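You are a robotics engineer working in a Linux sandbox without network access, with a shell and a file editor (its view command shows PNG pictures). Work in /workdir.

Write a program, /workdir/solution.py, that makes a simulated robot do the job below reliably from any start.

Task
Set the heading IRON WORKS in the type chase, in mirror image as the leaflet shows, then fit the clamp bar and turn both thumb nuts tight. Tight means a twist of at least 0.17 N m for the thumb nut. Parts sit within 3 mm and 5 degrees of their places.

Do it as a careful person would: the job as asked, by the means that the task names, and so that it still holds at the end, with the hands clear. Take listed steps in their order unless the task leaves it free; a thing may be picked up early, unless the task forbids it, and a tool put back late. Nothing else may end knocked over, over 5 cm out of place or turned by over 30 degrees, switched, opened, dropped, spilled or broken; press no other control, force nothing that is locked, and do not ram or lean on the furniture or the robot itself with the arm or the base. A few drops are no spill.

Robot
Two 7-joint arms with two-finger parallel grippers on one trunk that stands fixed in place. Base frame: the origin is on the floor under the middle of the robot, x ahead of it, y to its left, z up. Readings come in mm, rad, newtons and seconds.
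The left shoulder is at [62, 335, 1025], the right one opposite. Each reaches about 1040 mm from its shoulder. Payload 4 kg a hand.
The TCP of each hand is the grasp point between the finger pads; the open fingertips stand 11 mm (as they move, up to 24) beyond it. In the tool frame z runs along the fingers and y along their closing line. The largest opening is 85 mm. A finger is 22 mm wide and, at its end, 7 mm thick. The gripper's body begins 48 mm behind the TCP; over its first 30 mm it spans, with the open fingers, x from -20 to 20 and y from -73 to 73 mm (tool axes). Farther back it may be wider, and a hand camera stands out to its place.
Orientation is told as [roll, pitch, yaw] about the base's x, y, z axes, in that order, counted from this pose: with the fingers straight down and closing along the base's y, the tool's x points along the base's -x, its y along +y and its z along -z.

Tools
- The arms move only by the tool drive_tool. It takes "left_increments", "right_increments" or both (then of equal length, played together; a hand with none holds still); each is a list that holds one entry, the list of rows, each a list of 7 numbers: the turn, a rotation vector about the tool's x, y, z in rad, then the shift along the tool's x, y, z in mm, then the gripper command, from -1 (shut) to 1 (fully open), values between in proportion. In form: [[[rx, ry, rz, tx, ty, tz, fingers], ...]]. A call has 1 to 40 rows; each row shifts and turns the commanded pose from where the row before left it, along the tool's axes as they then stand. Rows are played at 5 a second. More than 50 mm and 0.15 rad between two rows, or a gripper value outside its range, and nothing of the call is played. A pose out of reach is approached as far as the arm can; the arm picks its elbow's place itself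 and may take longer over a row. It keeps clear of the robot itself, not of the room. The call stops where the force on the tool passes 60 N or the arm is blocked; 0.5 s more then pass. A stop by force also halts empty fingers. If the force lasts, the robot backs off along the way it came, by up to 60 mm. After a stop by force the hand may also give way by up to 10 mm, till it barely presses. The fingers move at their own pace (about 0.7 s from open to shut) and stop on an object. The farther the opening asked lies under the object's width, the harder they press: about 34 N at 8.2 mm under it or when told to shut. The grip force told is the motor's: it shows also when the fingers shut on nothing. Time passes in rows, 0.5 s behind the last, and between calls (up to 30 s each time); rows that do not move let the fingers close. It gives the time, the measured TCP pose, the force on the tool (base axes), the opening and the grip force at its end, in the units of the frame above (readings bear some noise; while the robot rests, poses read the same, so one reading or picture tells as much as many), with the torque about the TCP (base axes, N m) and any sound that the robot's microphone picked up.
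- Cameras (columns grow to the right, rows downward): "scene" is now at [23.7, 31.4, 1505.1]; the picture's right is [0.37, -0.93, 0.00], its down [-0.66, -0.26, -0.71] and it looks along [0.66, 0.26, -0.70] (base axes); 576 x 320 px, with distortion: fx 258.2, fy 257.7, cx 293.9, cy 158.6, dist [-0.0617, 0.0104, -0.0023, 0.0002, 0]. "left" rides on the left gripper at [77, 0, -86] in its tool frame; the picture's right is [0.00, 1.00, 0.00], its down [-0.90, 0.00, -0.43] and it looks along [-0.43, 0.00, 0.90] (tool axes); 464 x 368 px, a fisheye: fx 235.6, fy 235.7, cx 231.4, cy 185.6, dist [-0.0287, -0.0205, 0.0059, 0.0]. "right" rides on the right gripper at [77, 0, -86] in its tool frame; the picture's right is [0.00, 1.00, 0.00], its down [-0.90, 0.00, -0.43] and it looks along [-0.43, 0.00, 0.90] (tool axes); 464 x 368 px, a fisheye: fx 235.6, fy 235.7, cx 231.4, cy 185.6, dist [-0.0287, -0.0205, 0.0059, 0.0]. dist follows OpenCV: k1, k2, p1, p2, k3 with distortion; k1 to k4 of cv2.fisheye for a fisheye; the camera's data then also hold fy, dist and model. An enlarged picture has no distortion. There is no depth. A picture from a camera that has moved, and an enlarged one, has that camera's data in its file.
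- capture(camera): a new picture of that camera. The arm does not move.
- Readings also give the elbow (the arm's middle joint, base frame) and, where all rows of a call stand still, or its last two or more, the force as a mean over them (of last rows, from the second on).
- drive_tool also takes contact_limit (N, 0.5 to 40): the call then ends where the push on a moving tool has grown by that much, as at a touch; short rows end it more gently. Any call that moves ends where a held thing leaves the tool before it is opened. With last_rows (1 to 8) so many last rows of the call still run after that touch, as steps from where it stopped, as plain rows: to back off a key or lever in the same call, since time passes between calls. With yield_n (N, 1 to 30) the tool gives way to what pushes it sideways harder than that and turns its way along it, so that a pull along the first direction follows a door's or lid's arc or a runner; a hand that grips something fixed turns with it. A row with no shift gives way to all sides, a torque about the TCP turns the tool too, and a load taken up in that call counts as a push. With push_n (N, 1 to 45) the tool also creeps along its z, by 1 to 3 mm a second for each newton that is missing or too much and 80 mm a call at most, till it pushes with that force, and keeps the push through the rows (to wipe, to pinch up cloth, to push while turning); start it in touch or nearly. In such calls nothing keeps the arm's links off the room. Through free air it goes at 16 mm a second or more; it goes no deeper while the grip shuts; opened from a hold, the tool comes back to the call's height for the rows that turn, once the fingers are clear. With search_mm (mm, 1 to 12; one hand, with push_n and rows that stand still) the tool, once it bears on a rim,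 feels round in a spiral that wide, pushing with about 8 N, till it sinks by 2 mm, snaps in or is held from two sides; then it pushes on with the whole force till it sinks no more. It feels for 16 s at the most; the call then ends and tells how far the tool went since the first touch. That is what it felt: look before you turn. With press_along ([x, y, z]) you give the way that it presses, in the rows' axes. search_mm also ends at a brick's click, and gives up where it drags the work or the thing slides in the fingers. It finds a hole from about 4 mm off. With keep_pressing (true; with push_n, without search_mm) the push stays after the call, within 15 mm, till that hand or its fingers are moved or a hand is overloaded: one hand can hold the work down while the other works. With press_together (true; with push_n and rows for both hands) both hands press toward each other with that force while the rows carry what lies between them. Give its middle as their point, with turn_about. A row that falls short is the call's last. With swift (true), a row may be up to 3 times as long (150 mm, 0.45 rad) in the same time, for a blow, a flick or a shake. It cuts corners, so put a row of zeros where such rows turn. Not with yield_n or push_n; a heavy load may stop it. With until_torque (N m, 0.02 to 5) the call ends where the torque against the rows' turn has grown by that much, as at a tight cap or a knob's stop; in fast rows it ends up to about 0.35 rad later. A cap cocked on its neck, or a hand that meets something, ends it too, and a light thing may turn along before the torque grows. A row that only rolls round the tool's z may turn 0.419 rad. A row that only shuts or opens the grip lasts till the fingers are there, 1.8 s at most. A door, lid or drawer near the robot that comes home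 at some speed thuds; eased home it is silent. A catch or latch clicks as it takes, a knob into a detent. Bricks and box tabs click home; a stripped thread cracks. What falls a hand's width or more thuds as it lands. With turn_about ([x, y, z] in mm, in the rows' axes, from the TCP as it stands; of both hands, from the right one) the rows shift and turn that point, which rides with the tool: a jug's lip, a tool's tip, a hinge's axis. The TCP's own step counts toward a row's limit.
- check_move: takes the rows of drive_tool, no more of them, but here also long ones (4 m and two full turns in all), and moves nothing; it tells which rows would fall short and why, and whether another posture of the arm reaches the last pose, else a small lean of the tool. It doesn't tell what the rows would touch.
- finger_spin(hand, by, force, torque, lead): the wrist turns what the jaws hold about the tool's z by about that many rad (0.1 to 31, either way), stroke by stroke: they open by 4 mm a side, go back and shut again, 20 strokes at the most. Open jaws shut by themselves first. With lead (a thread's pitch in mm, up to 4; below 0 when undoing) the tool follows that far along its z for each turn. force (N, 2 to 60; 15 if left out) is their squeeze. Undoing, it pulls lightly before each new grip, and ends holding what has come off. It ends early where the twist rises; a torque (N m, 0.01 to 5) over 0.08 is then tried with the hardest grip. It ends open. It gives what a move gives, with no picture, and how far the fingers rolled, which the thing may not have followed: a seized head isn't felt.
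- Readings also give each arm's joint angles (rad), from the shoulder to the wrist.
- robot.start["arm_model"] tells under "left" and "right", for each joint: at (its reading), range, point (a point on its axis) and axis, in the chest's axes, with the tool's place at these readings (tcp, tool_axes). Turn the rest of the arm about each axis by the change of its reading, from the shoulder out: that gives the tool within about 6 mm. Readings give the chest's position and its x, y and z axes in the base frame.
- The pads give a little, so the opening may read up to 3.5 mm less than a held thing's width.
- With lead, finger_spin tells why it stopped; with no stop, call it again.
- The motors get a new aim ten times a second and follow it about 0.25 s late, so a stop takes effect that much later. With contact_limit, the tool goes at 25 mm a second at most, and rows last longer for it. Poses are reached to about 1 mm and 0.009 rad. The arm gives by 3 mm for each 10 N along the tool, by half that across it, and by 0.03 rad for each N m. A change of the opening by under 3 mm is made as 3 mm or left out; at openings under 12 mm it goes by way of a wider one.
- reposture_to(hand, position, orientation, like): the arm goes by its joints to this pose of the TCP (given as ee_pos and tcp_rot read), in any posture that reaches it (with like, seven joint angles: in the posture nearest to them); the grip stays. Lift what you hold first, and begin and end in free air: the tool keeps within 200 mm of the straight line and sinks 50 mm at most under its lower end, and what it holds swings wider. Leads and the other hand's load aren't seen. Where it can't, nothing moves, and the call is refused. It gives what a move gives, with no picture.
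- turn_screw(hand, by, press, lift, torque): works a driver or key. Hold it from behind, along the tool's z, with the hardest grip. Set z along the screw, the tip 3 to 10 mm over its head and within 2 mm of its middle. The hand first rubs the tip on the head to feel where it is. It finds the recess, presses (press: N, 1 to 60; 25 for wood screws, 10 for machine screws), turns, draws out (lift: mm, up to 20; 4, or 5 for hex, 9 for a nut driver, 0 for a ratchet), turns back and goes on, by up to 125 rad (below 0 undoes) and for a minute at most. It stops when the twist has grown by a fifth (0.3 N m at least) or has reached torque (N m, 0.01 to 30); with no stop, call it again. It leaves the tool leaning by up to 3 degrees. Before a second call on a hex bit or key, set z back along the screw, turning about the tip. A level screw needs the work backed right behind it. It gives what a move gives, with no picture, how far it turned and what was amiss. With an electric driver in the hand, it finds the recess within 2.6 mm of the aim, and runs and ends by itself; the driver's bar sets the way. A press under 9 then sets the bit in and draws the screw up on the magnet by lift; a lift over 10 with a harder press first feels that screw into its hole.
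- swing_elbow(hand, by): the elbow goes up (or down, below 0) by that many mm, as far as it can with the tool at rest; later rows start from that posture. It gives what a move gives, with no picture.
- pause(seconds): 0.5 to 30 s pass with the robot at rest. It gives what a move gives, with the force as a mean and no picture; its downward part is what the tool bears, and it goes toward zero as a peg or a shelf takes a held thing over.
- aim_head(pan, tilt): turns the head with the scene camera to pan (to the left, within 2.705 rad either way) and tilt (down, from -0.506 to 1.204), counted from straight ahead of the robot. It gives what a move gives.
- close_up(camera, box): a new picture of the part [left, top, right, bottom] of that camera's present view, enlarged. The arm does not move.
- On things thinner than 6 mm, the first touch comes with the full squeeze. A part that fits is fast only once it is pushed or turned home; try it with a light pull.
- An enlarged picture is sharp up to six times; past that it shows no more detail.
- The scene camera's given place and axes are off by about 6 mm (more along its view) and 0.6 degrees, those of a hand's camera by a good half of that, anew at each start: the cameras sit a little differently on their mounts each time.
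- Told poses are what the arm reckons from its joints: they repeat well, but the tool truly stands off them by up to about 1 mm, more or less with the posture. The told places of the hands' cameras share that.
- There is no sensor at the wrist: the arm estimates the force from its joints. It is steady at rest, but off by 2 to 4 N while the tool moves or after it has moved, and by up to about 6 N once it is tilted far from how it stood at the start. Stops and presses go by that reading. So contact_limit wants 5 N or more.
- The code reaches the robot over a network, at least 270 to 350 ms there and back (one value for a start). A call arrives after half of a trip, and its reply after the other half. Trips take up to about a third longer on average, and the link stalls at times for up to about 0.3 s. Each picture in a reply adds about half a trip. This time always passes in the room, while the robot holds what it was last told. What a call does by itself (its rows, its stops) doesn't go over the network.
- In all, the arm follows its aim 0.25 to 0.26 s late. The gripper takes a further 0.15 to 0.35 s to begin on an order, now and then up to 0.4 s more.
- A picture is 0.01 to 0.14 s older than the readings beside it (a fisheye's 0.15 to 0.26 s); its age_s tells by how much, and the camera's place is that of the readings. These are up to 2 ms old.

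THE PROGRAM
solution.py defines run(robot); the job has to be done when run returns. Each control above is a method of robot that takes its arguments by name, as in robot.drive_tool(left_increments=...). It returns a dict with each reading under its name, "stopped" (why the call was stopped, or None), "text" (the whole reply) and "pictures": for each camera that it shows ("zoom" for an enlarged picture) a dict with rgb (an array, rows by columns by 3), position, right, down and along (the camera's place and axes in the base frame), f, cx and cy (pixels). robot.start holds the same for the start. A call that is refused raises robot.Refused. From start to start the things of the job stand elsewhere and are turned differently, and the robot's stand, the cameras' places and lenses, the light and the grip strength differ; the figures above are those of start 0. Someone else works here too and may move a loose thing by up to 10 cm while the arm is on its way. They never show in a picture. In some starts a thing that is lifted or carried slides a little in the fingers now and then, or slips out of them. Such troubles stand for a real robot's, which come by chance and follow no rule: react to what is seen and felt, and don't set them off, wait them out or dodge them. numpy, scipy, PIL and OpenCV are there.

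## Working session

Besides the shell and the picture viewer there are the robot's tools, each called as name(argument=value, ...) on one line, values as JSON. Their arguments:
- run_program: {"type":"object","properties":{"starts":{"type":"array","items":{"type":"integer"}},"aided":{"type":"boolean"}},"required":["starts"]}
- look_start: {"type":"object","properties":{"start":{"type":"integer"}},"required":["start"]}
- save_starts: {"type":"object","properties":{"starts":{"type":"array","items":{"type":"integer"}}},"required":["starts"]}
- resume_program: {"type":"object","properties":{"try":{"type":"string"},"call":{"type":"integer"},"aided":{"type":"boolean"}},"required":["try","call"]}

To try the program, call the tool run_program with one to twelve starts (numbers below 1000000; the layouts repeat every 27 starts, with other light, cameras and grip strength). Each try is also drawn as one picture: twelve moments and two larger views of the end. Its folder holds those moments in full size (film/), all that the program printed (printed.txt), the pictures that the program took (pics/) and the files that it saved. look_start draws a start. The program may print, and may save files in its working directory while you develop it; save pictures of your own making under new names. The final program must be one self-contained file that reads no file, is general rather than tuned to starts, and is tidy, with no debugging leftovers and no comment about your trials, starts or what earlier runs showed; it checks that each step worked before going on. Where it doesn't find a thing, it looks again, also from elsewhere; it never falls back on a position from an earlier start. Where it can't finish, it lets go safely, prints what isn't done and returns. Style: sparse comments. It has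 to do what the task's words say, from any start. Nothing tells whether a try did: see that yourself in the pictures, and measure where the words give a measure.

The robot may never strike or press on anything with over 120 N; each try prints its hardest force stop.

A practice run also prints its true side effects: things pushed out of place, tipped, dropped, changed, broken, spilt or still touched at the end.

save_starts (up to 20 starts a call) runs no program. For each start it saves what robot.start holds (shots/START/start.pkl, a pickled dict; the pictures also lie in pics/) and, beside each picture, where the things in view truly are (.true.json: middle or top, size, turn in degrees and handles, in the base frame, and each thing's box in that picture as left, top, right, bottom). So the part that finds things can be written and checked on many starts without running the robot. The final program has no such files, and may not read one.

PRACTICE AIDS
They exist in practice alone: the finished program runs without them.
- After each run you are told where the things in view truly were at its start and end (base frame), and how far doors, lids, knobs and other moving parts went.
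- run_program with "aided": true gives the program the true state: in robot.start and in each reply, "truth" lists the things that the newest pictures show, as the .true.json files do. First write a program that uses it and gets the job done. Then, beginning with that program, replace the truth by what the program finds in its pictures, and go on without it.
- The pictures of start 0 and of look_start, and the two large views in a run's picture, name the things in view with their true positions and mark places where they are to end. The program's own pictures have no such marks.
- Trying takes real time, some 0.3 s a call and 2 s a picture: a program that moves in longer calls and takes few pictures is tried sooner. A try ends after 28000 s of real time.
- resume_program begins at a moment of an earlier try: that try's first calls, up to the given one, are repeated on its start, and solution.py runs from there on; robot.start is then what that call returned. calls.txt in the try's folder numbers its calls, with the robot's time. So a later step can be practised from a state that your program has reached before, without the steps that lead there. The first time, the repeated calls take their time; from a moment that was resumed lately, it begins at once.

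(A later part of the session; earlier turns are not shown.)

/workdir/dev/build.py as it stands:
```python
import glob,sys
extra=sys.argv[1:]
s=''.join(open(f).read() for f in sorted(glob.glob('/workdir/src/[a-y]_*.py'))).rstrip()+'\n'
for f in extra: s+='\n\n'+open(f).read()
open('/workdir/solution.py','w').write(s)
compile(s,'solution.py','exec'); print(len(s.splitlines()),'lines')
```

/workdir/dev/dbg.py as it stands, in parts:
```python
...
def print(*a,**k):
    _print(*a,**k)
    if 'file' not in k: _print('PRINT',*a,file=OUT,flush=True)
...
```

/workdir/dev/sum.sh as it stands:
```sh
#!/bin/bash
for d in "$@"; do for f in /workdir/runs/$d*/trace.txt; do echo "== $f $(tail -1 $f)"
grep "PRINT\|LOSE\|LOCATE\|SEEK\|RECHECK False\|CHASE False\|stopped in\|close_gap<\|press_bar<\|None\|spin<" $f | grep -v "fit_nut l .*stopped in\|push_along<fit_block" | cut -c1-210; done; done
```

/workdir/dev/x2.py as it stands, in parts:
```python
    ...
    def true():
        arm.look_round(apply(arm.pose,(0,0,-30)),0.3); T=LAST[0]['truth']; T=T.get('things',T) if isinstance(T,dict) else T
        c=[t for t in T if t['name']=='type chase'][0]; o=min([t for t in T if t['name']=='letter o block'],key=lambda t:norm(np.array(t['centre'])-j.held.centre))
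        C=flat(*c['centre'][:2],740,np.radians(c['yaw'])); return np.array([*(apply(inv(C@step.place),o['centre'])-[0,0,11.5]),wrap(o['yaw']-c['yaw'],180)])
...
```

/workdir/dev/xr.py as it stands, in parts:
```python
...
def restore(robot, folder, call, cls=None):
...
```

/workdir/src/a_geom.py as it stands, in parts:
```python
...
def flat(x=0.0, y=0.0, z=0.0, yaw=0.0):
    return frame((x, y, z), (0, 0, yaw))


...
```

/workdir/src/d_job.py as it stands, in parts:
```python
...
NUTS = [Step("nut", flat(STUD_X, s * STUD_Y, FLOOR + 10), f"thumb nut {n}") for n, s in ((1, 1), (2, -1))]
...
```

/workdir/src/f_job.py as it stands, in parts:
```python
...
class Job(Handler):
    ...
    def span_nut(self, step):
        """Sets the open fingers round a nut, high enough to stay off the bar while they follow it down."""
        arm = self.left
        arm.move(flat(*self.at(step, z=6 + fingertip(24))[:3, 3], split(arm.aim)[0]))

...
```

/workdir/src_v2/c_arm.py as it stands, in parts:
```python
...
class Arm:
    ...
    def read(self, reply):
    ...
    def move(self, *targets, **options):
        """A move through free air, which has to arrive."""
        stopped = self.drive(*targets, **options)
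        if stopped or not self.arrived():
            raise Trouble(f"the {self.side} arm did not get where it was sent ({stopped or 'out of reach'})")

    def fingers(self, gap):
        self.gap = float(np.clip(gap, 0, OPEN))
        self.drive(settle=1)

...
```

run_program(starts=[108,109,110,112,113,114])

```text
start 108: the program ran to its end; ended at 1065 s after 357 calls; force stops 0; side effects: none; picture: runs/018_start108/film.png
truly, at the start (base frame, mm): type chase middle [728.0, 260.0, 755.0], turned -93.0 degrees; spacing block middle [608.0, -182.0, 749.0], turned 52.0 degrees; letter i block middle [795.0, 419.0, 752.0], turned 180.0 degrees; letter r block middle [836.0, 339.0, 752.0], turned 110.0 degrees; letter o block middle [670.0, -93.0, 752.0], turned 45.0 degrees; letter n block middle [622.0, 582.0, 752.0], turned -44.0 degrees; spacing block middle [547.0, 389.0, 749.0], turned -17.0 degrees; letter w block middle [814.0, 82.0, 752.0], turned -60.0 degrees; letter o block middle [557.0, 306.0, 752.0], turned -17.0 degrees; letter r block middle [671.0, 414.0, 752.0], turned -118.0 degrees; letter k block middle [604.0, 218.0, 752.0], turned 41.0 degrees; letter s block middle [629.0, 156.0, 752.0], turned 85.0 degrees; clamp bar middle [689.0, 9.0, 745.0], turned -10.0 degrees; thumb nut middle [604.0, 354.0, 746.0], turned 87.0 degrees; thumb nut middle [631.0, 94.0, 746.0], turned -62.0 degrees; letter e block middle [690.0, 560.0, 752.0], turned -90.0 degrees
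truly, at the end (base frame, mm): type chase middle [728.0, 260.0, 755.0], turned -93.0 degrees; spacing block middle [752.0, 291.0, 759.0], turned 87.0 degrees; letter i block middle [748.0, 199.0, 762.0], turned 87.0 degrees; letter r block middle [705.0, 248.0, 762.0], turned -93.0 degrees; letter o block middle [704.0, 224.0, 762.0], turned 87.0 degrees; letter n block middle [750.0, 268.0, 762.0], turned 87.0 degrees; spacing block middle [747.0, 183.0, 759.0], turned 88.0 degrees; letter w block middle [702.0, 193.0, 762.0], turned -93.0 degrees; letter o block middle [749.0, 241.0, 762.0], turned 87.0 degrees; letter r block middle [748.0, 217.0, 762.0], turned -93.0 degrees; letter k block middle [706.0, 271.0, 762.0], turned -93.0 degrees; letter s block middle [706.0, 293.0, 762.0], turned -93.0 degrees; clamp bar middle [731.0, 327.0, 755.0], turned -92.0 degrees; thumb nut middle [701.0, 336.0, 766.0], turned 65.0 degrees; thumb nut middle [761.0, 333.0, 766.0], turned -60.0 degrees; chalk pack middle [670.0, -515.0, 750.0], turned 0.0 degrees
spacer in line 1: it slipped out of the fingers; trying again
K in line 2: it slipped out of the fingers; trying again
clamp bar: it slipped out of the fingers; trying again
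All is set and tight.

start 109: the program ran to its end; ended at 1065 s after 358 calls; force stops 0; side effects: none; picture: runs/018_start109/film.png
truly, at the start (base frame, mm): type chase middle [732.0, 279.0, 755.0], turned -81.0 degrees; spacing block middle [568.0, 13.0, 749.0], turned 99.0 degrees; letter i block middle [713.0, 443.0, 752.0], turned 105.0 degrees; letter r block middle [599.0, 333.0, 752.0], turned 172.0 degrees; letter o block middle [793.0, 105.0, 752.0], turned -148.0 degrees; letter n block middle [544.0, 412.0, 752.0], turned -20.0 degrees; spacing block middle [599.0, 500.0, 749.0], turned 167.0 degrees; letter w block middle [619.0, 195.0, 752.0], turned -106.0 degrees; letter o block middle [714.0, 643.0, 752.0], turned -34.0 degrees; letter r block middle [531.0, 243.0, 752.0], turned -130.0 degrees; letter k block middle [689.0, 0.0, 752.0], turned 76.0 degrees; letter s block middle [775.0, 507.0, 752.0], turned 36.0 degrees; clamp bar middle [571.0, 104.0, 745.0], turned 71.0 degrees; thumb nut middle [659.0, -105.0, 746.0], turned 101.0 degrees; thumb nut middle [611.0, 262.0, 746.0], turned -52.0 degrees; letter e block middle [690.0, 560.0, 752.0], turned -90.0 degrees
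truly, at the end (base frame, mm): type chase middle [723.0, 281.0, 755.0], turned -81.0 degrees; spacing block middle [758.0, 209.0, 759.0], turned -81.0 degrees; letter i block middle [755.0, 225.0, 762.0], turned 99.0 degrees; letter r block middle [753.0, 242.0, 762.0], turned -81.0 degrees; letter o block middle [749.0, 266.0, 762.0], turned 99.0 degrees; letter n block middle [745.0, 293.0, 762.0], turned 99.0 degrees; spacing block middle [740.0, 316.0, 759.0], turned 99.0 degrees; letter w block middle [712.0, 210.0, 762.0], turned -81.0 degrees; letter o block middle [707.0, 241.0, 762.0], turned 99.0 degrees; letter r block middle [703.0, 264.0, 762.0], turned -81.0 degrees; letter k block middle [699.0, 287.0, 762.0], turned -81.0 degrees; letter s block middle [696.0, 309.0, 762.0], turned 99.0 degrees; clamp bar middle [714.0, 346.0, 755.0], turned -81.0 degrees; thumb nut middle [682.0, 349.0, 766.0], turned 121.0 degrees; thumb nut middle [741.0, 359.0, 766.0], turned -65.0 degrees; chalk pack middle [670.0, -515.0, 750.0], turned 0.0 degrees
spacer in line 1: it slipped out of the fingers; trying again
thumb nut 1: it slipped out of the fingers; trying again
All is set and tight.

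start 110: the program ran to its end; ended at 1219 s after 321 calls; force stops 0; side effects: none; picture: runs/018_start110/film.png
truly, at the start (base frame, mm): type chase middle [719.0, 187.0, 755.0], turned -92.0 degrees; spacing block middle [561.0, 183.0, 749.0], turned -156.0 degrees; letter i block middle [579.0, 408.0, 752.0], turned -131.0 degrees; letter r block middle [587.0, 669.0, 752.0], turned -99.0 degrees; letter o block middle [739.0, -100.0, 752.0], turned -106.0 degrees; letter n block middle [587.0, 242.0, 752.0], turned -70.0 degrees; spacing block middle [535.0, 328.0, 749.0], turned 107.0 degrees; letter w block middle [589.0, 15.0, 752.0], turned 148.0 degrees; letter o block middle [772.0, 443.0, 752.0], turned 75.0 degrees; letter r block middle [726.0, 389.0, 752.0], turned 103.0 degrees; letter k block middle [798.0, 47.0, 752.0], turned 79.0 degrees; letter s block middle [689.0, 465.0, 752.0], turned 0.0 degrees; clamp bar middle [562.0, -104.0, 745.0], turned -21.0 degrees; thumb nut middle [700.0, 23.0, 746.0], turned 107.0 degrees; thumb nut middle [681.0, 331.0, 746.0], turned -14.0 degrees; letter e block middle [690.0, 560.0, 752.0], turned -90.0 degrees
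truly, at the end (base frame, mm): type chase middle [715.0, 189.0, 755.0], turned -92.0 degrees; spacing block middle [736.0, 112.0, 759.0], turned 88.0 degrees; letter i block middle [736.0, 128.0, 762.0], turned -92.0 degrees; letter r block middle [692.0, 177.0, 762.0], turned -92.0 degrees; letter o block middle [692.0, 153.0, 762.0], turned 88.0 degrees; letter n block middle [738.0, 197.0, 762.0], turned 89.0 degrees; spacing block middle [738.0, 221.0, 759.0], turned 88.0 degrees; letter w block middle [690.0, 122.0, 762.0], turned -92.0 degrees; letter o block middle [737.0, 170.0, 762.0], turned 89.0 degrees; letter r block middle [737.0, 146.0, 762.0], turned -92.0 degrees; letter k block middle [693.0, 200.0, 762.0], turned -92.0 degrees; letter s block middle [693.0, 222.0, 762.0], turned -92.0 degrees; clamp bar middle [717.0, 256.0, 755.0], turned -92.0 degrees; thumb nut middle [747.0, 263.0, 766.0], turned 110.0 degrees; thumb nut middle [687.0, 264.0, 766.0], turned -32.0 degrees; chalk pack middle [670.0, -515.0, 750.0], turned 0.0 degrees
I in line 1: the fingers did not close on it; trying again
All is set and tight.

start 112: the program ran to its end; ended at 1050 s after 322 calls; force stops 0; side effects: none; picture: runs/018_start112/film.png
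truly, at the start (base frame, mm): type chase middle [708.0, 313.0, 755.0], turned -96.0 degrees; spacing block middle [651.0, -7.0, 749.0], turned 1.0 degrees; letter i block middle [711.0, 611.0, 752.0], turned -113.0 degrees; letter r block middle [527.0, 345.0, 752.0], turned 144.0 degrees; letter o block middle [637.0, 72.0, 752.0], turned 63.0 degrees; letter n block middle [813.0, 305.0, 752.0], turned -56.0 degrees; spacing block middle [524.0, 198.0, 749.0], turned -141.0 degrees; letter w block middle [798.0, 37.0, 752.0], turned 65.0 degrees; letter o block middle [830.0, 430.0, 752.0], turned -17.0 degrees; letter r block middle [571.0, 420.0, 752.0], turned -27.0 degrees; letter k block middle [533.0, 85.0, 752.0], turned 159.0 degrees; letter s block middle [770.0, 512.0, 752.0], turned -164.0 degrees; clamp bar middle [615.0, -133.0, 745.0], turned 166.0 degrees; thumb nut middle [686.0, 45.0, 746.0], turned 100.0 degrees; thumb nut middle [741.0, 88.0, 746.0], turned -18.0 degrees; letter e block middle [690.0, 560.0, 752.0], turned -90.0 degrees
truly, at the end (base frame, mm): type chase middle [708.0, 313.0, 755.0], turned -96.0 degrees; spacing block middle [733.0, 343.0, 759.0], turned 84.0 degrees; letter i block middle [725.0, 251.0, 762.0], turned -96.0 degrees; letter r block middle [727.0, 268.0, 762.0], turned -96.0 degrees; letter o block middle [728.0, 292.0, 762.0], turned -96.0 degrees; letter n block middle [732.0, 319.0, 762.0], turned 84.0 degrees; spacing block middle [723.0, 235.0, 759.0], turned 84.0 degrees; letter w block middle [679.0, 247.0, 762.0], turned -96.0 degrees; letter o block middle [682.0, 278.0, 762.0], turned 84.0 degrees; letter r block middle [684.0, 302.0, 762.0], turned -96.0 degrees; letter k block middle [686.0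, 325.0, 762.0], turned -96.0 degrees; letter s block middle [688.0, 347.0, 762.0], turned -96.0 degrees; clamp bar middle [714.0, 380.0, 755.0], turned -96.0 degrees; thumb nut middle [745.0, 384.0, 766.0], turned 118.0 degrees; thumb nut middle [685.0, 390.0, 766.0], turned -10.0 degrees; chalk pack middle [670.0, -515.0, 750.0], turned 0.0 degrees
All is set and tight.

start 113: the program ran to its end; ended at 1009 s after 338 calls; force stops 0; side effects: none; picture: runs/018_start113/film.png
truly, at the start (base frame, mm): type chase middle [721.0, 173.0, 755.0], turned -91.0 degrees; spacing block middle [819.0, 15.0, 749.0], turned 57.0 degrees; letter i block middle [746.0, 497.0, 752.0], turned -91.0 degrees; letter r block middle [580.0, 653.0, 752.0], turned -6.0 degrees; letter o block middle [709.0, -175.0, 752.0], turned 64.0 degrees; letter n block middle [740.0, 418.0, 752.0], turned 31.0 degrees; spacing block middle [609.0, 451.0, 749.0], turned 36.0 degrees; letter w block middle [627.0, 311.0, 752.0], turned -156.0 degrees; letter o block middle [593.0, 234.0, 752.0], turned -73.0 degrees; letter r block middle [651.0, 373.0, 752.0], turned -36.0 degrees; letter k block middle [559.0, 337.0, 752.0], turned 145.0 degrees; letter s block middle [746.0, 349.0, 752.0], turned 9.0 degrees; clamp bar middle [657.0, -33.0, 745.0], turned 23.0 degrees; thumb nut middle [820.0, 296.0, 746.0], turned -80.0 degrees; thumb nut middle [595.0, -122.0, 746.0], turned 14.0 degrees; chalk pack middle [670.0, -515.0, 750.0], turned 0.0 degrees
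truly, at the end (base frame, mm): type chase middle [711.0, 178.0, 755.0], turned -91.0 degrees; spacing block middle [735.0, 210.0, 759.0], turned 89.0 degrees; letter i block middle [733.0, 118.0, 762.0], turned -91.0 degrees; letter r block middle [688.0, 166.0, 762.0], turned -91.0 degrees; letter o block middle [687.0, 142.0, 762.0], turned -91.0 degrees; letter n block middle [734.0, 186.0, 762.0], turned 89.0 degrees; spacing block middle [732.0, 102.0, 759.0], turned -91.0 degrees; letter w block middle [687.0, 111.0, 762.0], turned -91.0 degrees; letter o block middle [733.0, 159.0, 762.0], turned 89.0 degrees; letter r block middle [733.0, 135.0, 762.0], turned -91.0 degrees; letter k block middle [689.0, 189.0, 762.0], turned -91.0 degrees; letter s block middle [689.0, 211.0, 762.0], turned -91.0 degrees; clamp bar middle [712.0, 245.0, 755.0], turned -92.0 degrees; thumb nut middle [683.0, 254.0, 766.0], turned -106.0 degrees; thumb nut middle [743.0, 252.0, 766.0], turned -129.0 degrees; chalk pack middle [670.0, -515.0, 750.0], turned 0.0 degrees
O in line 2: the fingers did not close on it; trying again
clamp bar: it slipped out of the fingers; trying again
All is set and tight.

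start 114: the program ran to its end; ended at 981 s after 326 calls; force stops 0; side effects: none; picture: runs/018_start114/film.png
truly, at the start (base frame, mm): type chase middle [694.0, 283.0, 755.0], turned 93.0 degrees; spacing block middle [820.0, 5.0, 749.0], turned -117.0 degrees; letter i block middle [802.0, 415.0, 752.0], turned 86.0 degrees; letter r block middle [713.0, 427.0, 752.0], turned 65.0 degrees; letter o block middle [622.0, -36.0, 752.0], turned -65.0 degrees; letter n block middle [556.0, 368.0, 752.0], turned -165.0 degrees; spacing block middle [664.0, 441.0, 749.0], turned -2.0 degrees; letter w block middle [637.0, 72.0, 752.0], turned -125.0 degrees; letter o block middle [688.0, 636.0, 752.0], turned -46.0 degrees; letter r block middle [787.0, 63.0, 752.0], turned -11.0 degrees; letter k block middle [562.0, 305.0, 752.0], turned 160.0 degrees; letter s block middle [683.0, 490.0, 752.0], turned -178.0 degrees; clamp bar middle [719.0, -183.0, 745.0], turned -134.0 degrees; thumb nut middle [658.0, 148.0, 746.0], turned -25.0 degrees; thumb nut middle [566.0, 143.0, 746.0], turned 167.0 degrees; letter e block middle [690.0, 560.0, 752.0], turned -90.0 degrees
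truly, at the end (base frame, mm): type chase middle [694.0, 283.0, 755.0], turned 93.0 degrees; spacing block middle [673.0, 249.0, 759.0], turned -87.0 degrees; letter i block middle [668.0, 342.0, 762.0], turned -87.0 degrees; letter r block middle [669.0, 324.0, 762.0], turned 93.0 degrees; letter o block middle [714.0, 321.0, 762.0], turned -87.0 degrees; letter n block middle [672.0, 274.0, 762.0], turned -87.0 degrees; spacing block middle [667.0, 358.0, 759.0], turned 93.0 degrees; letter w block middle [712.0, 352.0, 762.0], turned 93.0 degrees; letter o block middle [670.0, 301.0, 762.0], turned -87.0 degrees; letter r block middle [716.0, 297.0, 762.0], turned 93.0 degrees; letter k block middle [717.0, 274.0, 762.0], turned 93.0 degrees; letter s block middle [718.0, 252.0, 762.0], turned 93.0 degrees; clamp bar middle [698.0, 218.0, 755.0], turned 93.0 degrees; thumb nut middle [668.0, 207.0, 766.0], turned -14.0 degrees; thumb nut middle [728.0, 211.0, 766.0], turned 161.0 degrees; chalk pack middle [670.0, -515.0, 750.0], turned 0.0 degrees
I in line 1: the fingers did not close on it; trying again
All is set and tight.
```

```bash
cd /workdir && bash dev/sum.sh 018 | cut -c1-170 | grep -v "spin<.*N m\|spin<.*torque asked\|put_down"; python -c "
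import json; t=json.load(open('shots/0/pics/000_scene.true.json'))
t=t.get('things',t) if isinstance(t,dict) else t
for q in t: print(q)" | cut -c1-260; ls /workdir /workdir/start0/pics
```

```text
== /workdir/runs/018_start108/trace.txt real 1245 cpu 81
26 carry l t 87.8 [555.6, 373.0, 820.0] F [1.9, 1.1, -1.9] op 20.5 q7 0.3 stopped in row 4 (left hand): the held thing left the tool; the comman
LOSE ('spacer', 556.6, 372.3, 793.8, 'up', 0.0, -0.0, 1.0, 'yaw', 172, 'q', 0.83)
PRINT spacer in line 1: it slipped out of the fingers; trying again
SEEK [('spacer', 609.7, -180.8, 749.5, 'up', 0.0, 0.0, 1.0, 'yaw', 51, 'q', 0.9), ('spacer', 549.3, 386.0, 749.5, 'up', 0.0, 0.0, 1.0, 'yaw', 160, 'q', 0.9)]
238 carry l t 496.4 [617.6, 235.5, 822.4] F [0.5, 3.1, -1.3] op 20.1 q7 0.0 stopped in row 8 (left hand): the held thing left the tool; the comman
LOSE ('K', 618.7, 234.5, 795.5, 'up', -0.0, 0.0, 1.0, 'yaw', 1, 'q', 0.76)
PRINT K in line 2: it slipped out of the fingers; trying again
SEEK [('K', 612.9, 228.6, 750.0, 'up', 0.0, 0.0, 1.0, 'yaw', 15, 'q', 0.78)]
289 carry l t 597.8 [615.1, 187.5, 812.0] F [2.2, -0.8, -2.3] op 36.0 q7 -0.0 stopped in row 17 (left hand): the held thing left the tool; the comma
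LOSE ('bar', 610.3, 186.3, 789.2, 'up', 0.0, 0.0, 1.0, 'yaw', -93, 'q', 0.75)
PRINT clamp bar: it slipped out of the fingers; trying again
SEEK [('bar', 612.9, 149.9, 745.0, 'up', -0.0, 0.0, 1.0, 'yaw', -104, 'q', 0.77)]
327 spin<run_down<fit_nut l t 727.6 [760.9, 332.8, 791.0] F [3.2, 0.5, -2.6] op 35.3 q7 2.7  fingers rolled=15.359 strokes=6
329 spin<run_down<fit_nut l t 800.5 [761.1, 332.9, 788.0] F [-0.3, 0.5, 0.1] op 35.3 q7 2.7  fingers rolled=15.708 strokes=6
345 spin<run_down<fit_nut l t 931.6 [700.4, 335.8, 791.9] F [-0.8, 0.4, -0.2] op 35.6 q7 2.8  fingers rolled=15.708 strokes=6
348 spin<run_down<fit_nut l t 1008.2 [701.3, 335.6, 788.6] F [0.0, 1.2, -2.1] op 35.6 q7 2.1  fingers rolled=17.977 strokes=6
PRINT All is set and tight.
== /workdir/runs/018_start109/trace.txt real 1204 cpu 78
36 carry l t 107.7 [616.9, 404.6, 822.2] F [-1.9, 2.0, -2.2] op 19.9 q7 -0.4 stopped in row 7 (left hand): the held thing left the tool; the comman
LOSE ('spacer', 618.0, 405.0, 795.2, 'up', -0.0, 0.0, 1.0, 'yaw', -158, 'q', 0.81)
PRINT spacer in line 1: it slipped out of the fingers; trying again
SEEK [('spacer', 570.1, 12.9, 749.4, 'up', 0.0, 0.0, 1.0, 'yaw', 99, 'q', 0.85), ('spacer', 610.3, 446.3, 749.4, 'up', 0.0, 0.0, 1.0, 'yaw', 6, 'q', 0.78)]
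LOSE ('S', 729.6, 485.8, 749.9, 'up', 0.0, 0.0, 1.0, 'yaw', 41, 'q', 0.6)
SEEK [('S', 729.4, 485.1, 749.9, 'up', 0.0, 0.0, 1.0, 'yaw', 42, 'q', 0.76)]
294 carry l t 586.1 [627.0, 313.5, 812.1] F [-0.3, 1.5, -0.6] op 14.3 q7 0.1 stopped in row 5 (left hand): the held thing left the tool; the comman
LOSE ('nut', 628.0, 313.7, 791.2, 'up', -0.0, -0.0, 1.0, 'yaw', -83, 'q', 0.78)
PRINT thumb nut 1: it slipped out of the fingers; trying again
SEEK [('nut', 660.0, -104.4, 745.9, 'up', 0.0, 0.0, 1.0, 'yaw', 0, 'q', 0.7), ('nut', 636.1, 292.9, 745.9, 'up', 0.0, 0.0, 1.0, 'yaw', 0, 'q', 0.67)]
315 spin<run_down<fit_nut l t 683.4 [740.9, 358.9, 792.3] F [0.4, 2.1, -1.3] op 35.3 q7 2.8  fingers rolled=15.533 strokes=6
317 spin<run_down<fit_nut l t 756.8 [741.4, 359.2, 787.5] F [-0.1, 1.5, -1.0] op 35.3 q7 2.8  fingers rolled=15.708 strokes=6
347 spin<run_down<fit_nut l t 923.2 [681.6, 349.6, 793.9] F [0.5, 1.6, -0.9] op 35.3 q7 2.8  fingers rolled=15.708 strokes=6
349 spin<run_down<fit_nut l t 996.9 [681.3, 349.2, 786.8] F [-0.8, 1.8, -0.5] op 35.3 q7 2.8  fingers rolled=15.708 strokes=6
PRINT All is set and tight.
== /workdir/runs/018_start110/trace.txt real 1404 cpu 68
LOSE ('I', 577.1, 408.8, 749.9, 'up', 0.0, 0.0, 1.0, 'yaw', 49, 'q', 0.83)
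PRINT I in line 1: the fingers did not close on it; trying again
SEEK [('I', 604.2, 340.7, 749.9, 'up', 0.0, 0.0, 1.0, 'yaw', 53, 'q', 0.88)]
284 spin<run_down<fit_nut l t 637.7 [746.9, 262.7, 790.6] F [1.0, -0.5, 1.5] op 35.7 q7 2.8  fingers rolled=15.533 strokes=6
286 spin<run_down<fit_nut l t 710.8 [746.8, 262.9, 786.1] F [0.4, 0.2, 0.9] op 35.7 q7 2.8  fingers rolled=15.708 strokes=6
288 spin<run_down<fit_nut l t 788.4 [745.6, 263.7, 789.0] F [0.1, -0.8, 0.4] op 35.7 q7 3.1  fingers rolled=10.472 strokes=7
291 spin<run_down<fit_nut l t 885.5 [746.9, 262.9, 788.1] F [-0.7, -0.4, 1.0] op 35.7 q7 -0.1  fingers rolled=11.729 strokes=10
307 spin<run_down<fit_nut l t 1009.4 [686.8, 264.9, 791.6] F [0.7, 0.3, 1.1] op 35.7 q7 2.8  fingers rolled=15.708 strokes=6
310 spin<run_down<fit_nut l t 1085.7 [686.9, 264.8, 788.2] F [-0.3, 0.0, -0.6] op 35.7 q7 2.0  fingers rolled=17.977 strokes=6
312 spin<run_down<fit_nut l t 1150.2 [687.2, 263.8, 788.7] F [0.6, 0.1, 0.3] op 35.7 q7 1.1  fingers rolled=8.36 strokes=7
PRINT All is set and tight.
== /workdir/runs/018_start112/trace.txt real 1253 cpu 71
280 spin<run_down<fit_nut l t 600.4 [744.7, 383.1, 791.3] F [1.5, -0.2, 1.5] op 36.4 q7 2.6  fingers rolled=15.359 strokes=6
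282 spin<run_down<fit_nut l t 673.4 [745.2, 383.3, 786.6] F [0.6, -0.1, 0.8] op 35.6 q7 2.8  fingers rolled=15.882 strokes=6
284 spin<run_down<fit_nut l t 744.6 [744.9, 382.8, 789.6] F [0.4, -2.4, 0.2] op 35.6 q7 1.7  fingers rolled=11.414 strokes=6
310 spin<run_down<fit_nut l t 894.5 [686.3, 389.4, 792.0] F [0.4, -0.2, 1.2] op 36.0 q7 2.8  fingers rolled=15.708 strokes=6
313 spin<run_down<fit_nut l t 971.9 [685.5, 389.1, 788.9] F [0.1, -0.8, 0.9] op 36.0 q7 2.0  fingers rolled=17.977 strokes=6
PRINT All is set and tight.
== /workdir/runs/018_start113/trace.txt real 1172 cpu 76
LOSE ('O', 579.5, -51.9, 750.2, 'up', 0.0, 0.0, 1.0, 'yaw', 63, 'q', 0.88)
PRINT O in line 2: the fingers did not close on it; trying again
SEEK [('O', 554.9, 27.3, 750.2, 'up', 0.0, 0.0, 1.0, 'yaw', 65, 'q', 0.84)]
260 carry l t 522.4 [602.5, 166.8, 811.8] F [0.1, 0.7, -0.4] op 36.5 q7 -0.4 stopped in row 23 (left hand): the held thing left the tool; the comma
LOSE ('bar', 594.5, 166.3, 789.6, 'up', 0.0, -0.01, 1.0, 'yaw', -91, 'q', 0.82)
PRINT clamp bar: it slipped out of the fingers; trying again
SEEK [('bar', 599.1, 126.9, 745.2, 'up', -0.0, 0.0, 1.0, 'yaw', -107, 'q', 0.74)]
298 spin<run_down<fit_nut l t 649.7 [743.3, 252.5, 795.1] F [-0.1, 0.3, 0.9] op 36.5 q7 2.8  fingers rolled=15.533 strokes=6
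300 spin<run_down<fit_nut l t 723.6 [742.5, 252.2, 787.8] F [-0.2, 0.2, -0.9] op 35.2 q7 2.8  fingers rolled=15.708 strokes=6
326 spin<run_down<fit_nut l t 878.6 [683.5, 253.3, 792.8] F [0.2, -1.5, 0.1] op 36.5 q7 2.8  fingers rolled=15.708 strokes=6
329 spin<run_down<fit_nut l t 954.3 [683.0, 253.5, 785.1] F [0.2, 0.4, -0.1] op 35.2 q7 2.0  fingers rolled=17.977 strokes=6
PRINT All is set and tight.
== /workdir/runs/018_start114/trace.txt real 1170 cpu 72
LOSE ('I', 803.6, 414.7, 749.9, 'up', 0.0, 0.0, 1.0, 'yaw', 86, 'q', 0.82)
PRINT I in line 1: the fingers did not close on it; trying again
SEEK [('I', 833.8, 474.6, 749.9, 'up', 0.0, 0.0, 1.0, 'yaw', 80, 'q', 0.82)]
76 go<shut_hand_at<close_gap<fit_block l t 185.0 [669.2, 320.1, 825.0] F [1.3, 0.7, 2.7] op 0.0 q7 1.3 
77 close_gap<fit_block l t 188.0 [669.6, 320.1, 779.2] F [2.0, 1.5, 3.0] op 0.0 q7 1.3 
78 push_along<close_gap<fit_block l t 190.7 [669.4, 324.5, 779.4] F [3.4, -2.3, 3.5] op 0.0 q7 1.4 
79 close_gap<fit_block l t 191.8 [670.0, 323.1, 779.3] F [2.1, 0.5, 3.7] op 0.0 q7 1.3 
80 close_gap<fit_block l t 192.9 [668.5, 322.7, 804.2] F [1.2, 1.1, 1.8] op 0.0 q7 1.4 
81 check<close_gap<fit_block l t 194.3 [668.9, 322.6, 839.6] F [0.7, 2.0, 1.4] op 33.9 q7 1.4 
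82 pic 25 check<close_gap<fit_block
296 spin<run_down<fit_nut l t 643.2 [668.7, 207.5, 792.5] F [0.9, 2.5, 0.2] op 35.1 q7 2.8  fingers rolled=15.708 strokes=6
298 spin<run_down<fit_nut l t 716.8 [668.1, 207.6, 787.1] F [1.4, 0.9, 2.6] op 35.1 q7 2.8  fingers rolled=15.708 strokes=6
315 spin<run_down<fit_nut l t 841.1 [728.0, 210.4, 791.1] F [0.8, 1.7, 1.8] op 35.1 q7 2.8  fingers rolled=15.533 strokes=6
317 spin<run_down<fit_nut l t 914.8 [728.1, 210.5, 787.2] F [1.1, 1.3, 1.1] op 35.1 q7 2.8  fingers rolled=15.708 strokes=6
PRINT All is set and tight.
{'name': 'type chase', 'centre': [728.0, 260.0, 755.0], 'size': [200.0, 110.0, 30.0], 'yaw': -93.0, 'tilt': 0, 'foot_top_z': [740.0, 770.0], 'box': [279, 150, 335, 183]}
{'name': 'spacing block', 'centre': [608.0, -182.0, 749.0], 'size': [20.0, 30.0, 19.0], 'yaw': 52.0, 'tilt': 0, 'foot_top_z': [740.0, 759.0], 'box': [411, 218, 423, 229]}
{'name': 'letter i block', 'centre': [795.0, 419.0, 752.0], 'size': [13.0, 30.0, 23.0], 'yaw': 180.0, 'tilt': 0, 'foot_top_z': [740.0, 763.0], 'box': [274, 142, 281, 149]}
{'name': 'letter r block', 'centre': [836.0, 339.0, 752.0], 'size': [22.0, 30.0, 23.0], 'yaw': 110.0, 'tilt': 0, 'foot_top_z': [740.0, 763.0], 'box': [296, 140, 301, 148]}
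{'name': 'letter o block', 'centre': [670.0, -93.0, 752.0], 'size': [26.0, 30.0, 23.0], 'yaw': 45.0, 'tilt': 0, 'foot_top_z': [740.0, 763.0]}
{'name': 'letter n block', 'centre': [622.0, 582.0, 752.0], 'size': [28.0, 30.0, 23.0], 'yaw': -44.0, 'tilt': 0, 'foot_top_z': [740.0, 763.0], 'box': [221, 156, 230, 166]}
{'name': 'spacing block', 'centre': [547.0, 389.0, 749.0], 'size': [20.0, 30.0, 19.0], 'yaw': -17.0, 'tilt': 0, 'foot_top_z': [740.0, 759.0], 'box': [253, 183, 263, 192]}
{'name': 'letter w block', 'centre': [814.0, 82.0, 752.0], 'size': [36.0, 30.0, 23.0], 'yaw': -60.0, 'tilt': 0, 'foot_top_z': [740.0, 763.0], 'box': [349, 158, 360, 167]}
{'name': 'letter o block', 'centre': [557.0, 306.0, 752.0], 'size': [26.0, 30.0, 23.0], 'yaw': -17.0, 'tilt': 0, 'foot_top_z': [740.0, 763.0], 'box': [274, 186, 285, 198]}
{'name': 'letter r block', 'centre': [671.0, 414.0, 752.0], 'size': [22.0, 30.0, 23.0], 'yaw': -118.0, 'tilt': 0, 'foot_top_z': [740.0, 763.0], 'box': [262, 159, 272, 168]}
{'name': 'letter k block', 'centre': [604.0, 218.0, 752.0], 'size': [24.0, 30.0, 23.0], 'yaw': 41.0, 'tilt': 0, 'foot_top_z': [740.0, 763.0], 'box': [301, 184, 311, 195]}
{'name': 'letter s block', 'centre': [629.0, 156.0, 752.0], 'size': [20.0, 30.0, 23.0], 'yaw': 85.0, 'tilt': 0, 'foot_top_z': [740.0, 763.0], 'box': [320, 184, 328, 195]}
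{'name': 'clamp bar', 'centre': [689.0, 9.0, 745.0], 'size': [46.0, 100.0, 10.0], 'yaw': -10.0, 'tilt': 0, 'foot_top_z': [740.0, 750.0]}
{'name': 'thumb nut', 'centre': [604.0, 354.0, 746.0], 'size': [24.0, 24.0, 12.0], 'yaw': 87.0, 'tilt': 0, 'foot_top_z': [740.0, 752.0], 'box': [270, 177, 276, 184]}
{'name': 'thumb nut', 'centre': [631.0, 94.0, 746.0], 'size': [24.0, 24.0, 12.0], 'yaw': -62.0, 'tilt': 0, 'foot_top_z': [740.0, 752.0]}
{'name': 'letter e block', 'centre': [690.0, 560.0, 752.0], 'size': [18.0, 30.0, 23.0], 'yaw': -90.0, 'tilt': 0, 'foot_top_z': [740.0, 763.0], 'box': [234, 148, 242, 156]}
/workdir:
dev
pics
runs
shots
solution.py
src
src_v1
src_v2
start0
summ.py
summ.txt
v.png
v2.png

/workdir/start0/pics:
000_left.json
000_left.png
000_right.json
000_right.png
000_scene.json
000_scene.png
```

View /workdir/runs/018_start108/film.png

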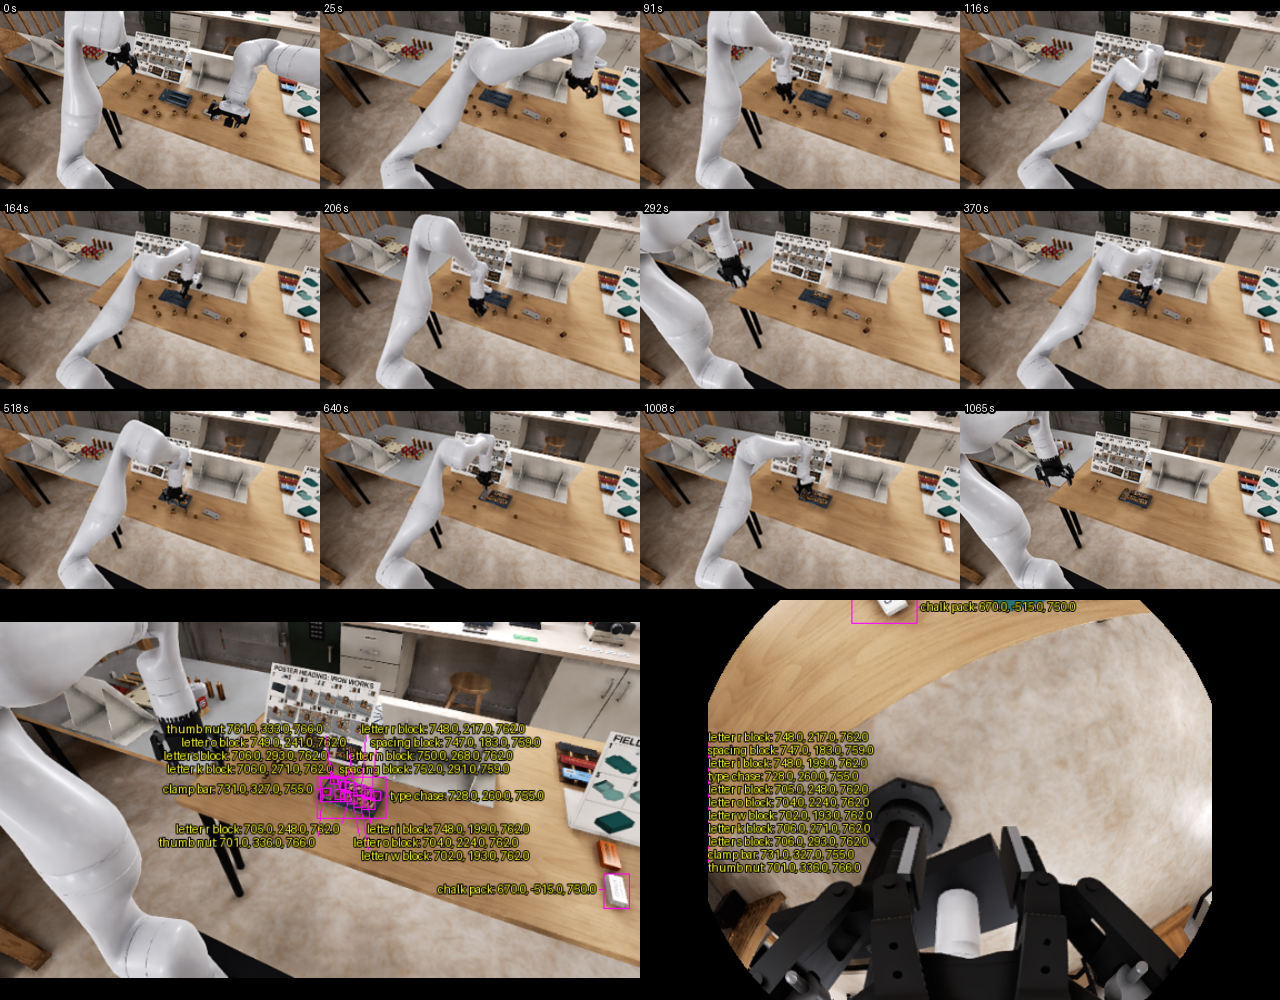

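```bash
cd /workdir && sed -n '/^28[0-9] /,$p' runs/018_start110/trace.txt | cut -c1-220 | head -60; grep -h "spin<" runs/01[678]*/trace.txt | grep "torque asked\|N m" | sed 's/.*q7 [-0-9.]* //' | sort | cut -c1-120
```

```text
280 pic 82 look_at_hold<line_up
HOLD nut [-0.58 -0.02 -0.01] [-0.21 -0.7   0.11] q 0.88
HOLD nut [-0.58 -0.02 -0.01] [-0.21 -0.7   0.11] q 0.88
281 pic 83 line_up
CHASE True [714.1  189.3  739.48] -91.5
282 fit_nut l t 573.7 [747.6, 263.6, 800.1] F [0.0, -1.3, 0.2] op 23.1 q7 -0.2 
283 fit_nut l t 575.5 [747.8, 262.7, 794.2] F [-0.5, -0.5, 1.0] op 23.1 q7 -0.2 stopped in row 5 (left hand): the force on the tool changed by as much
284 spin<run_down<fit_nut l t 637.7 [746.9, 262.7, 790.6] F [1.0, -0.5, 1.5] op 35.7 q7 2.8  fingers rolled=15.533 strokes=6
285 span_nut<run_down<fit_nut l t 639.2 [747.2, 262.6, 789.2] F [1.0, -0.3, 1.5] op 35.7 q7 2.8 
286 spin<run_down<fit_nut l t 710.8 [746.8, 262.9, 786.1] F [0.4, 0.2, 0.9] op 35.7 q7 2.8  fingers rolled=15.708 strokes=6
287 span_nut<run_down<fit_nut l t 712.3 [747.2, 262.3, 789.5] F [0.3, 1.2, 0.4] op 35.7 q7 2.8 
288 spin<run_down<fit_nut l t 788.4 [745.6, 263.7, 789.0] F [0.1, -0.8, 0.4] op 35.7 q7 3.1  fingers rolled=10.472 strokes=7
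289 span_nut<run_down<fit_nut l t 797.4 [745.4, 264.1, 789.1] F [0.5, -0.4, 0.1] op 35.7 q7 -2.5 
290 span_nut<run_down<fit_nut l t 801.0 [745.8, 263.8, 789.5] F [0.1, -0.9, 1.3] op 35.7 q7 -3.0 
291 spin<run_down<fit_nut l t 885.5 [746.9, 262.9, 788.1] F [-0.7, -0.4, 1.0] op 35.7 q7 -0.1  fingers rolled=11.729 strokes=10
292 span_nut<run_down<fit_nut l t 886.9 [747.1, 262.9, 790.2] F [0.2, -0.1, 0.4] op 35.7 q7 -0.1 
293 spin<run_down<fit_nut l t 928.6 [746.8, 263.3, 790.6] F [0.1, 0.4, 0.6] op 35.7 q7 0.9 the twist at the wrist rose to the torque asked for fingers rolled=4.014 strokes=5
294 check<fit_nut l t 930.1 [746.7, 262.7, 825.4] F [0.0, 0.3, 0.7] op 35.7 q7 0.9 
295 pic 84 check<fit_nut
CHASE True [713.86 189.29 739.49] -91.5
MEASURE thumb nut 1 () (array([ 0.06, -0.07, -0.19]), -0.0, 'q', 0.77)
296 go<recheck<take l t 933.7 [681.2, 333.0, 826.6] F [0.2, 0.4, 0.5] op 35.7 q7 0.1 
297 pic 85 recheck<take
RECHECK True ('nut', 680.2, 331.8, 745.9, 'up', 0.0, 0.0, 1.0, 'yaw', 0, 'q', 0.85) left 12.0
298 pick<take l t 935.8 [681.1, 332.2, 792.0] F [-0.3, -0.1, 1.3] op 35.7 q7 0.1 
299 pick<take l t 938.2 [681.8, 332.2, 766.5] F [0.1, -0.5, 2.7] op 35.7 q7 0.1 
300 fingers<pick<take l t 939.7 [681.9, 332.2, 766.7] F [0.4, -0.5, 2.6] op 23.5 q7 0.1 
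301 pic 86 look_at_hold<inspect_hold
HOLD nut [-0.28 -0.05 -0.1 ] [0.14 0.38 0.09] q 0.89
HOLD nut [-1.13 -0.09  1.02] [ 0.13 -0.01  0.09] q 0.89
302 carry l t 942.6 [687.3, 264.3, 811.6] F [0.1, 0.1, 1.8] op 23.5 q7 -0.0 
303 pic 87 look_at_hold<line_up
HOLD nut [-1.14 -0.09  0.93] [ 0.12 -0.35  0.09] q 0.88
HOLD nut [-1.14 -0.09  0.93] [ 0.12 -0.35  0.09] q 0.88
304 pic 88 line_up
CHASE True [713.96 189.77 739.69] -91.5
305 fit_nut l t 945.4 [687.7, 265.4, 800.6] F [-1.5, -0.6, 1.6] op 23.5 q7 -0.0 
306 fit_nut l t 947.3 [687.7, 264.6, 794.0] F [-1.6, 0.1, 2.5] op 23.5 q7 -0.0 stopped in row 5 (left hand): the force on the tool changed by as much
307 spin<run_down<fit_nut l t 1009.4 [686.8, 264.9, 791.6] F [0.7, 0.3, 1.1] op 35.7 q7 2.8  fingers rolled=15.708 strokes=6
308 span_nut<run_down<fit_nut l t 1018.3 [686.6, 264.6, 791.1] F [1.0, 1.1, 0.4] op 35.7 q7 -2.1 
309 span_nut<run_down<fit_nut l t 1020.6 [686.1, 265.4, 791.4] F [-0.8, 0.1, 0.7] op 35.7 q7 -2.8 
310 spin<run_down<fit_nut l t 1085.7 [686.9, 264.8, 788.2] F [-0.3, 0.0, -0.6] op 35.7 q7 2.0  fingers rolled=17.977 strokes=6
311 span_nut<run_down<fit_nut l t 1087.2 [686.9, 264.8, 789.3] F [-0.3, -0.1, -0.1] op 35.7 q7 2.0 
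312 spin<run_down<fit_nut l t 1150.2 [687.2, 263.8, 788.7] F [0.6, 0.1, 0.3] op 35.7 q7 1.1  fingers rolled=8.36 strokes=7
313 span_nut<run_down<fit_nut l t 1151.7 [687.7, 265.2, 789.2] F [0.2, 0.4, 0.7] op 35.7 q7 1.1 
314 spin<run_down<fit_nut l t 1200.5 [687.0, 264.5, 789.6] F [-0.3, -1.1, 0.5] op 35.7 q7 1.6 the twist at the wrist rose to the torque asked for fingers rolled=3.124 strokes=7
315 check<fit_nut l t 1202.0 [686.7, 264.4, 825.0] F [0.5, -0.1, 1.6] op 35.7 q7 1.6 
316 pic 89 check<fit_nut
CHASE True [713.73 189.56 739.68] -91.3
MEASURE thumb nut 2 () (array([ 0.04,  0.12, -0.33]), -0.0, 'q', 0.76)
317 go<face<look_from_sides<look_over_chase l t 1206.8 [732.8, 185.7, 881.7] F [0.9, -0.6, 2.1] op 84.8 q7 -0.0 
318 pic 90 look_from_sides<look_over_chase<inspect<finish
319 go<face<look_from_sides<look_over_chase l t 1211.6 [710.5, 211.7, 881.4] F [0.1, -0.3, 1.2] op 84.8 q7 -1.8 
320 pic 91 look_from_sides<look_over_chase<inspect<finish
CHASE True [713.52 189.55 739.71] -91.5
MEASURE I in line 1 () (array([-0.02,  0.33,  0.  ]), 0.3, 'q', 0.82)
MEASURE spacer in line 1 () (array([-0.15,  0.14, -0.11]), -0.4, 'q', 0.63)
MEASURE R in line 1 () (array([ 0.33,  0.19, -0.08]), -0.1, 'q', 0.69)
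MEASURE thumb nut 1 () (array([-0.06, -0.01, -1.12]), -0.0, 'q', 0.74)
MEASURE O in line 2 () (array([ 0.05,  0.37, -0.05]), 0.8, 'q', 0.79)
it turns too hard, or the strokes slip, at about 0.28 N m fingers rolled=3.316 strokes=3
it turns too hard, or the strokes slip, at about 0.28 N m fingers rolled=4.328 strokes=6
it turns too hard, or the strokes slip, at about 0.28 N m fingers rolled=8.447 strokes=5
the twist at the wrist rose to the torque asked for fingers rolled=0.017 strokes=2
the twist at the wrist rose to the torque asked for fingers rolled=3.124 strokes=7
the twist at the wrist rose to the torque asked for fingers rolled=4.014 strokes=4
the twist at the wrist rose to the torque asked for fingers rolled=4.014 strokes=5
the twist at the wrist rose to the torque asked for fingers rolled=4.032 strokes=4
the twist at the wrist rose to the torque asked for fingers rolled=4.241 strokes=4
the twist at the wrist rose to the torque asked for fingers rolled=6.493 strokes=5
the twist at the wrist rose to the torque asked for fingers rolled=6.51 strokes=5
the twist at the wrist rose to the torque asked for fingers rolled=6.51 strokes=5
the twist at the wrist rose to the torque asked for fingers rolled=6.51 strokes=5
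the twist at the wrist rose to the torque asked for fingers rolled=6.51 strokes=5
the twist at the wrist rose to the torque asked for fingers rolled=6.51 strokes=5
the twist at the wrist rose to the torque asked for fingers rolled=6.51 strokes=5
the twist at the wrist rose to the torque asked for fingers rolled=6.528 strokes=4
the twist at the wrist rose to the torque asked for fingers rolled=6.528 strokes=5
the twist at the wrist rose to the torque asked for fingers rolled=6.685 strokes=5
the twist at the wrist rose to the torque asked for fingers rolled=7.261 strokes=6
the twist at the wrist rose to the torque asked for fingers rolled=8.29 strokes=5
the twist at the wrist rose to the torque asked for fingers rolled=8.762 strokes=5
the twist at the wrist rose to the torque asked for fingers rolled=9.46 strokes=8
the twist at the wrist rose to the torque asked for fingers rolled=9.477 strokes=6
```

```bash
cd /workdir && sed -n 286,296p runs/018_start110/calls.txt | cut -c1-200; cat > dev/x2.py <<'EOF'
def run(robot):
    j=restore(robot,'018_start110',286); arm=j.left; step=NUTS[0]
    def probe():
        j.span_nut(step); arm.fingers(0); t0=np.array(arm.reply['left_ft_torque']); print('shut',arm.opening,arm.squeeze,t0,arm.roll)
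        for k in range(8):
            r=robot.drive_tool(left_increments=[[[0,0,.04,0,0,0,-1],[0,0,0,0,0,0,-1]]]); arm.read(r); print(' ',r['left_ft_torque'],round(arm.roll,3),r['left_ft_force'])
        arm.aim=arm.pose; arm.fingers(35.5)
    for k in range(3):
        j.span_nut(step)
        r=robot.finger_spin(hand='left',by=25,force=20,torque=.3,lead=1.25); arm.read(r); arm.aim,arm.gap=arm.pose,arm.opening; print(r['text'][:900])
        if arm.roll>2.5: arm.move(arm.aim@flat(yaw=1.5))
        probe()
        if r['stopped']: break
EOF
python dev/build.py dev/xr.py dev/x2.py
```

```text
286 710.8 s finger_spin
287 712.3 s drive_tool
288 788.4 s finger_spin
289 797.4 s drive_tool
290 801.0 s drive_tool
291 885.5 s finger_spin
292 886.9 s drive_tool
293 928.6 s finger_spin
294 930.1 s drive_tool
295 930.5 s close_up
296 933.7 s drive_tool
1966 lines
```

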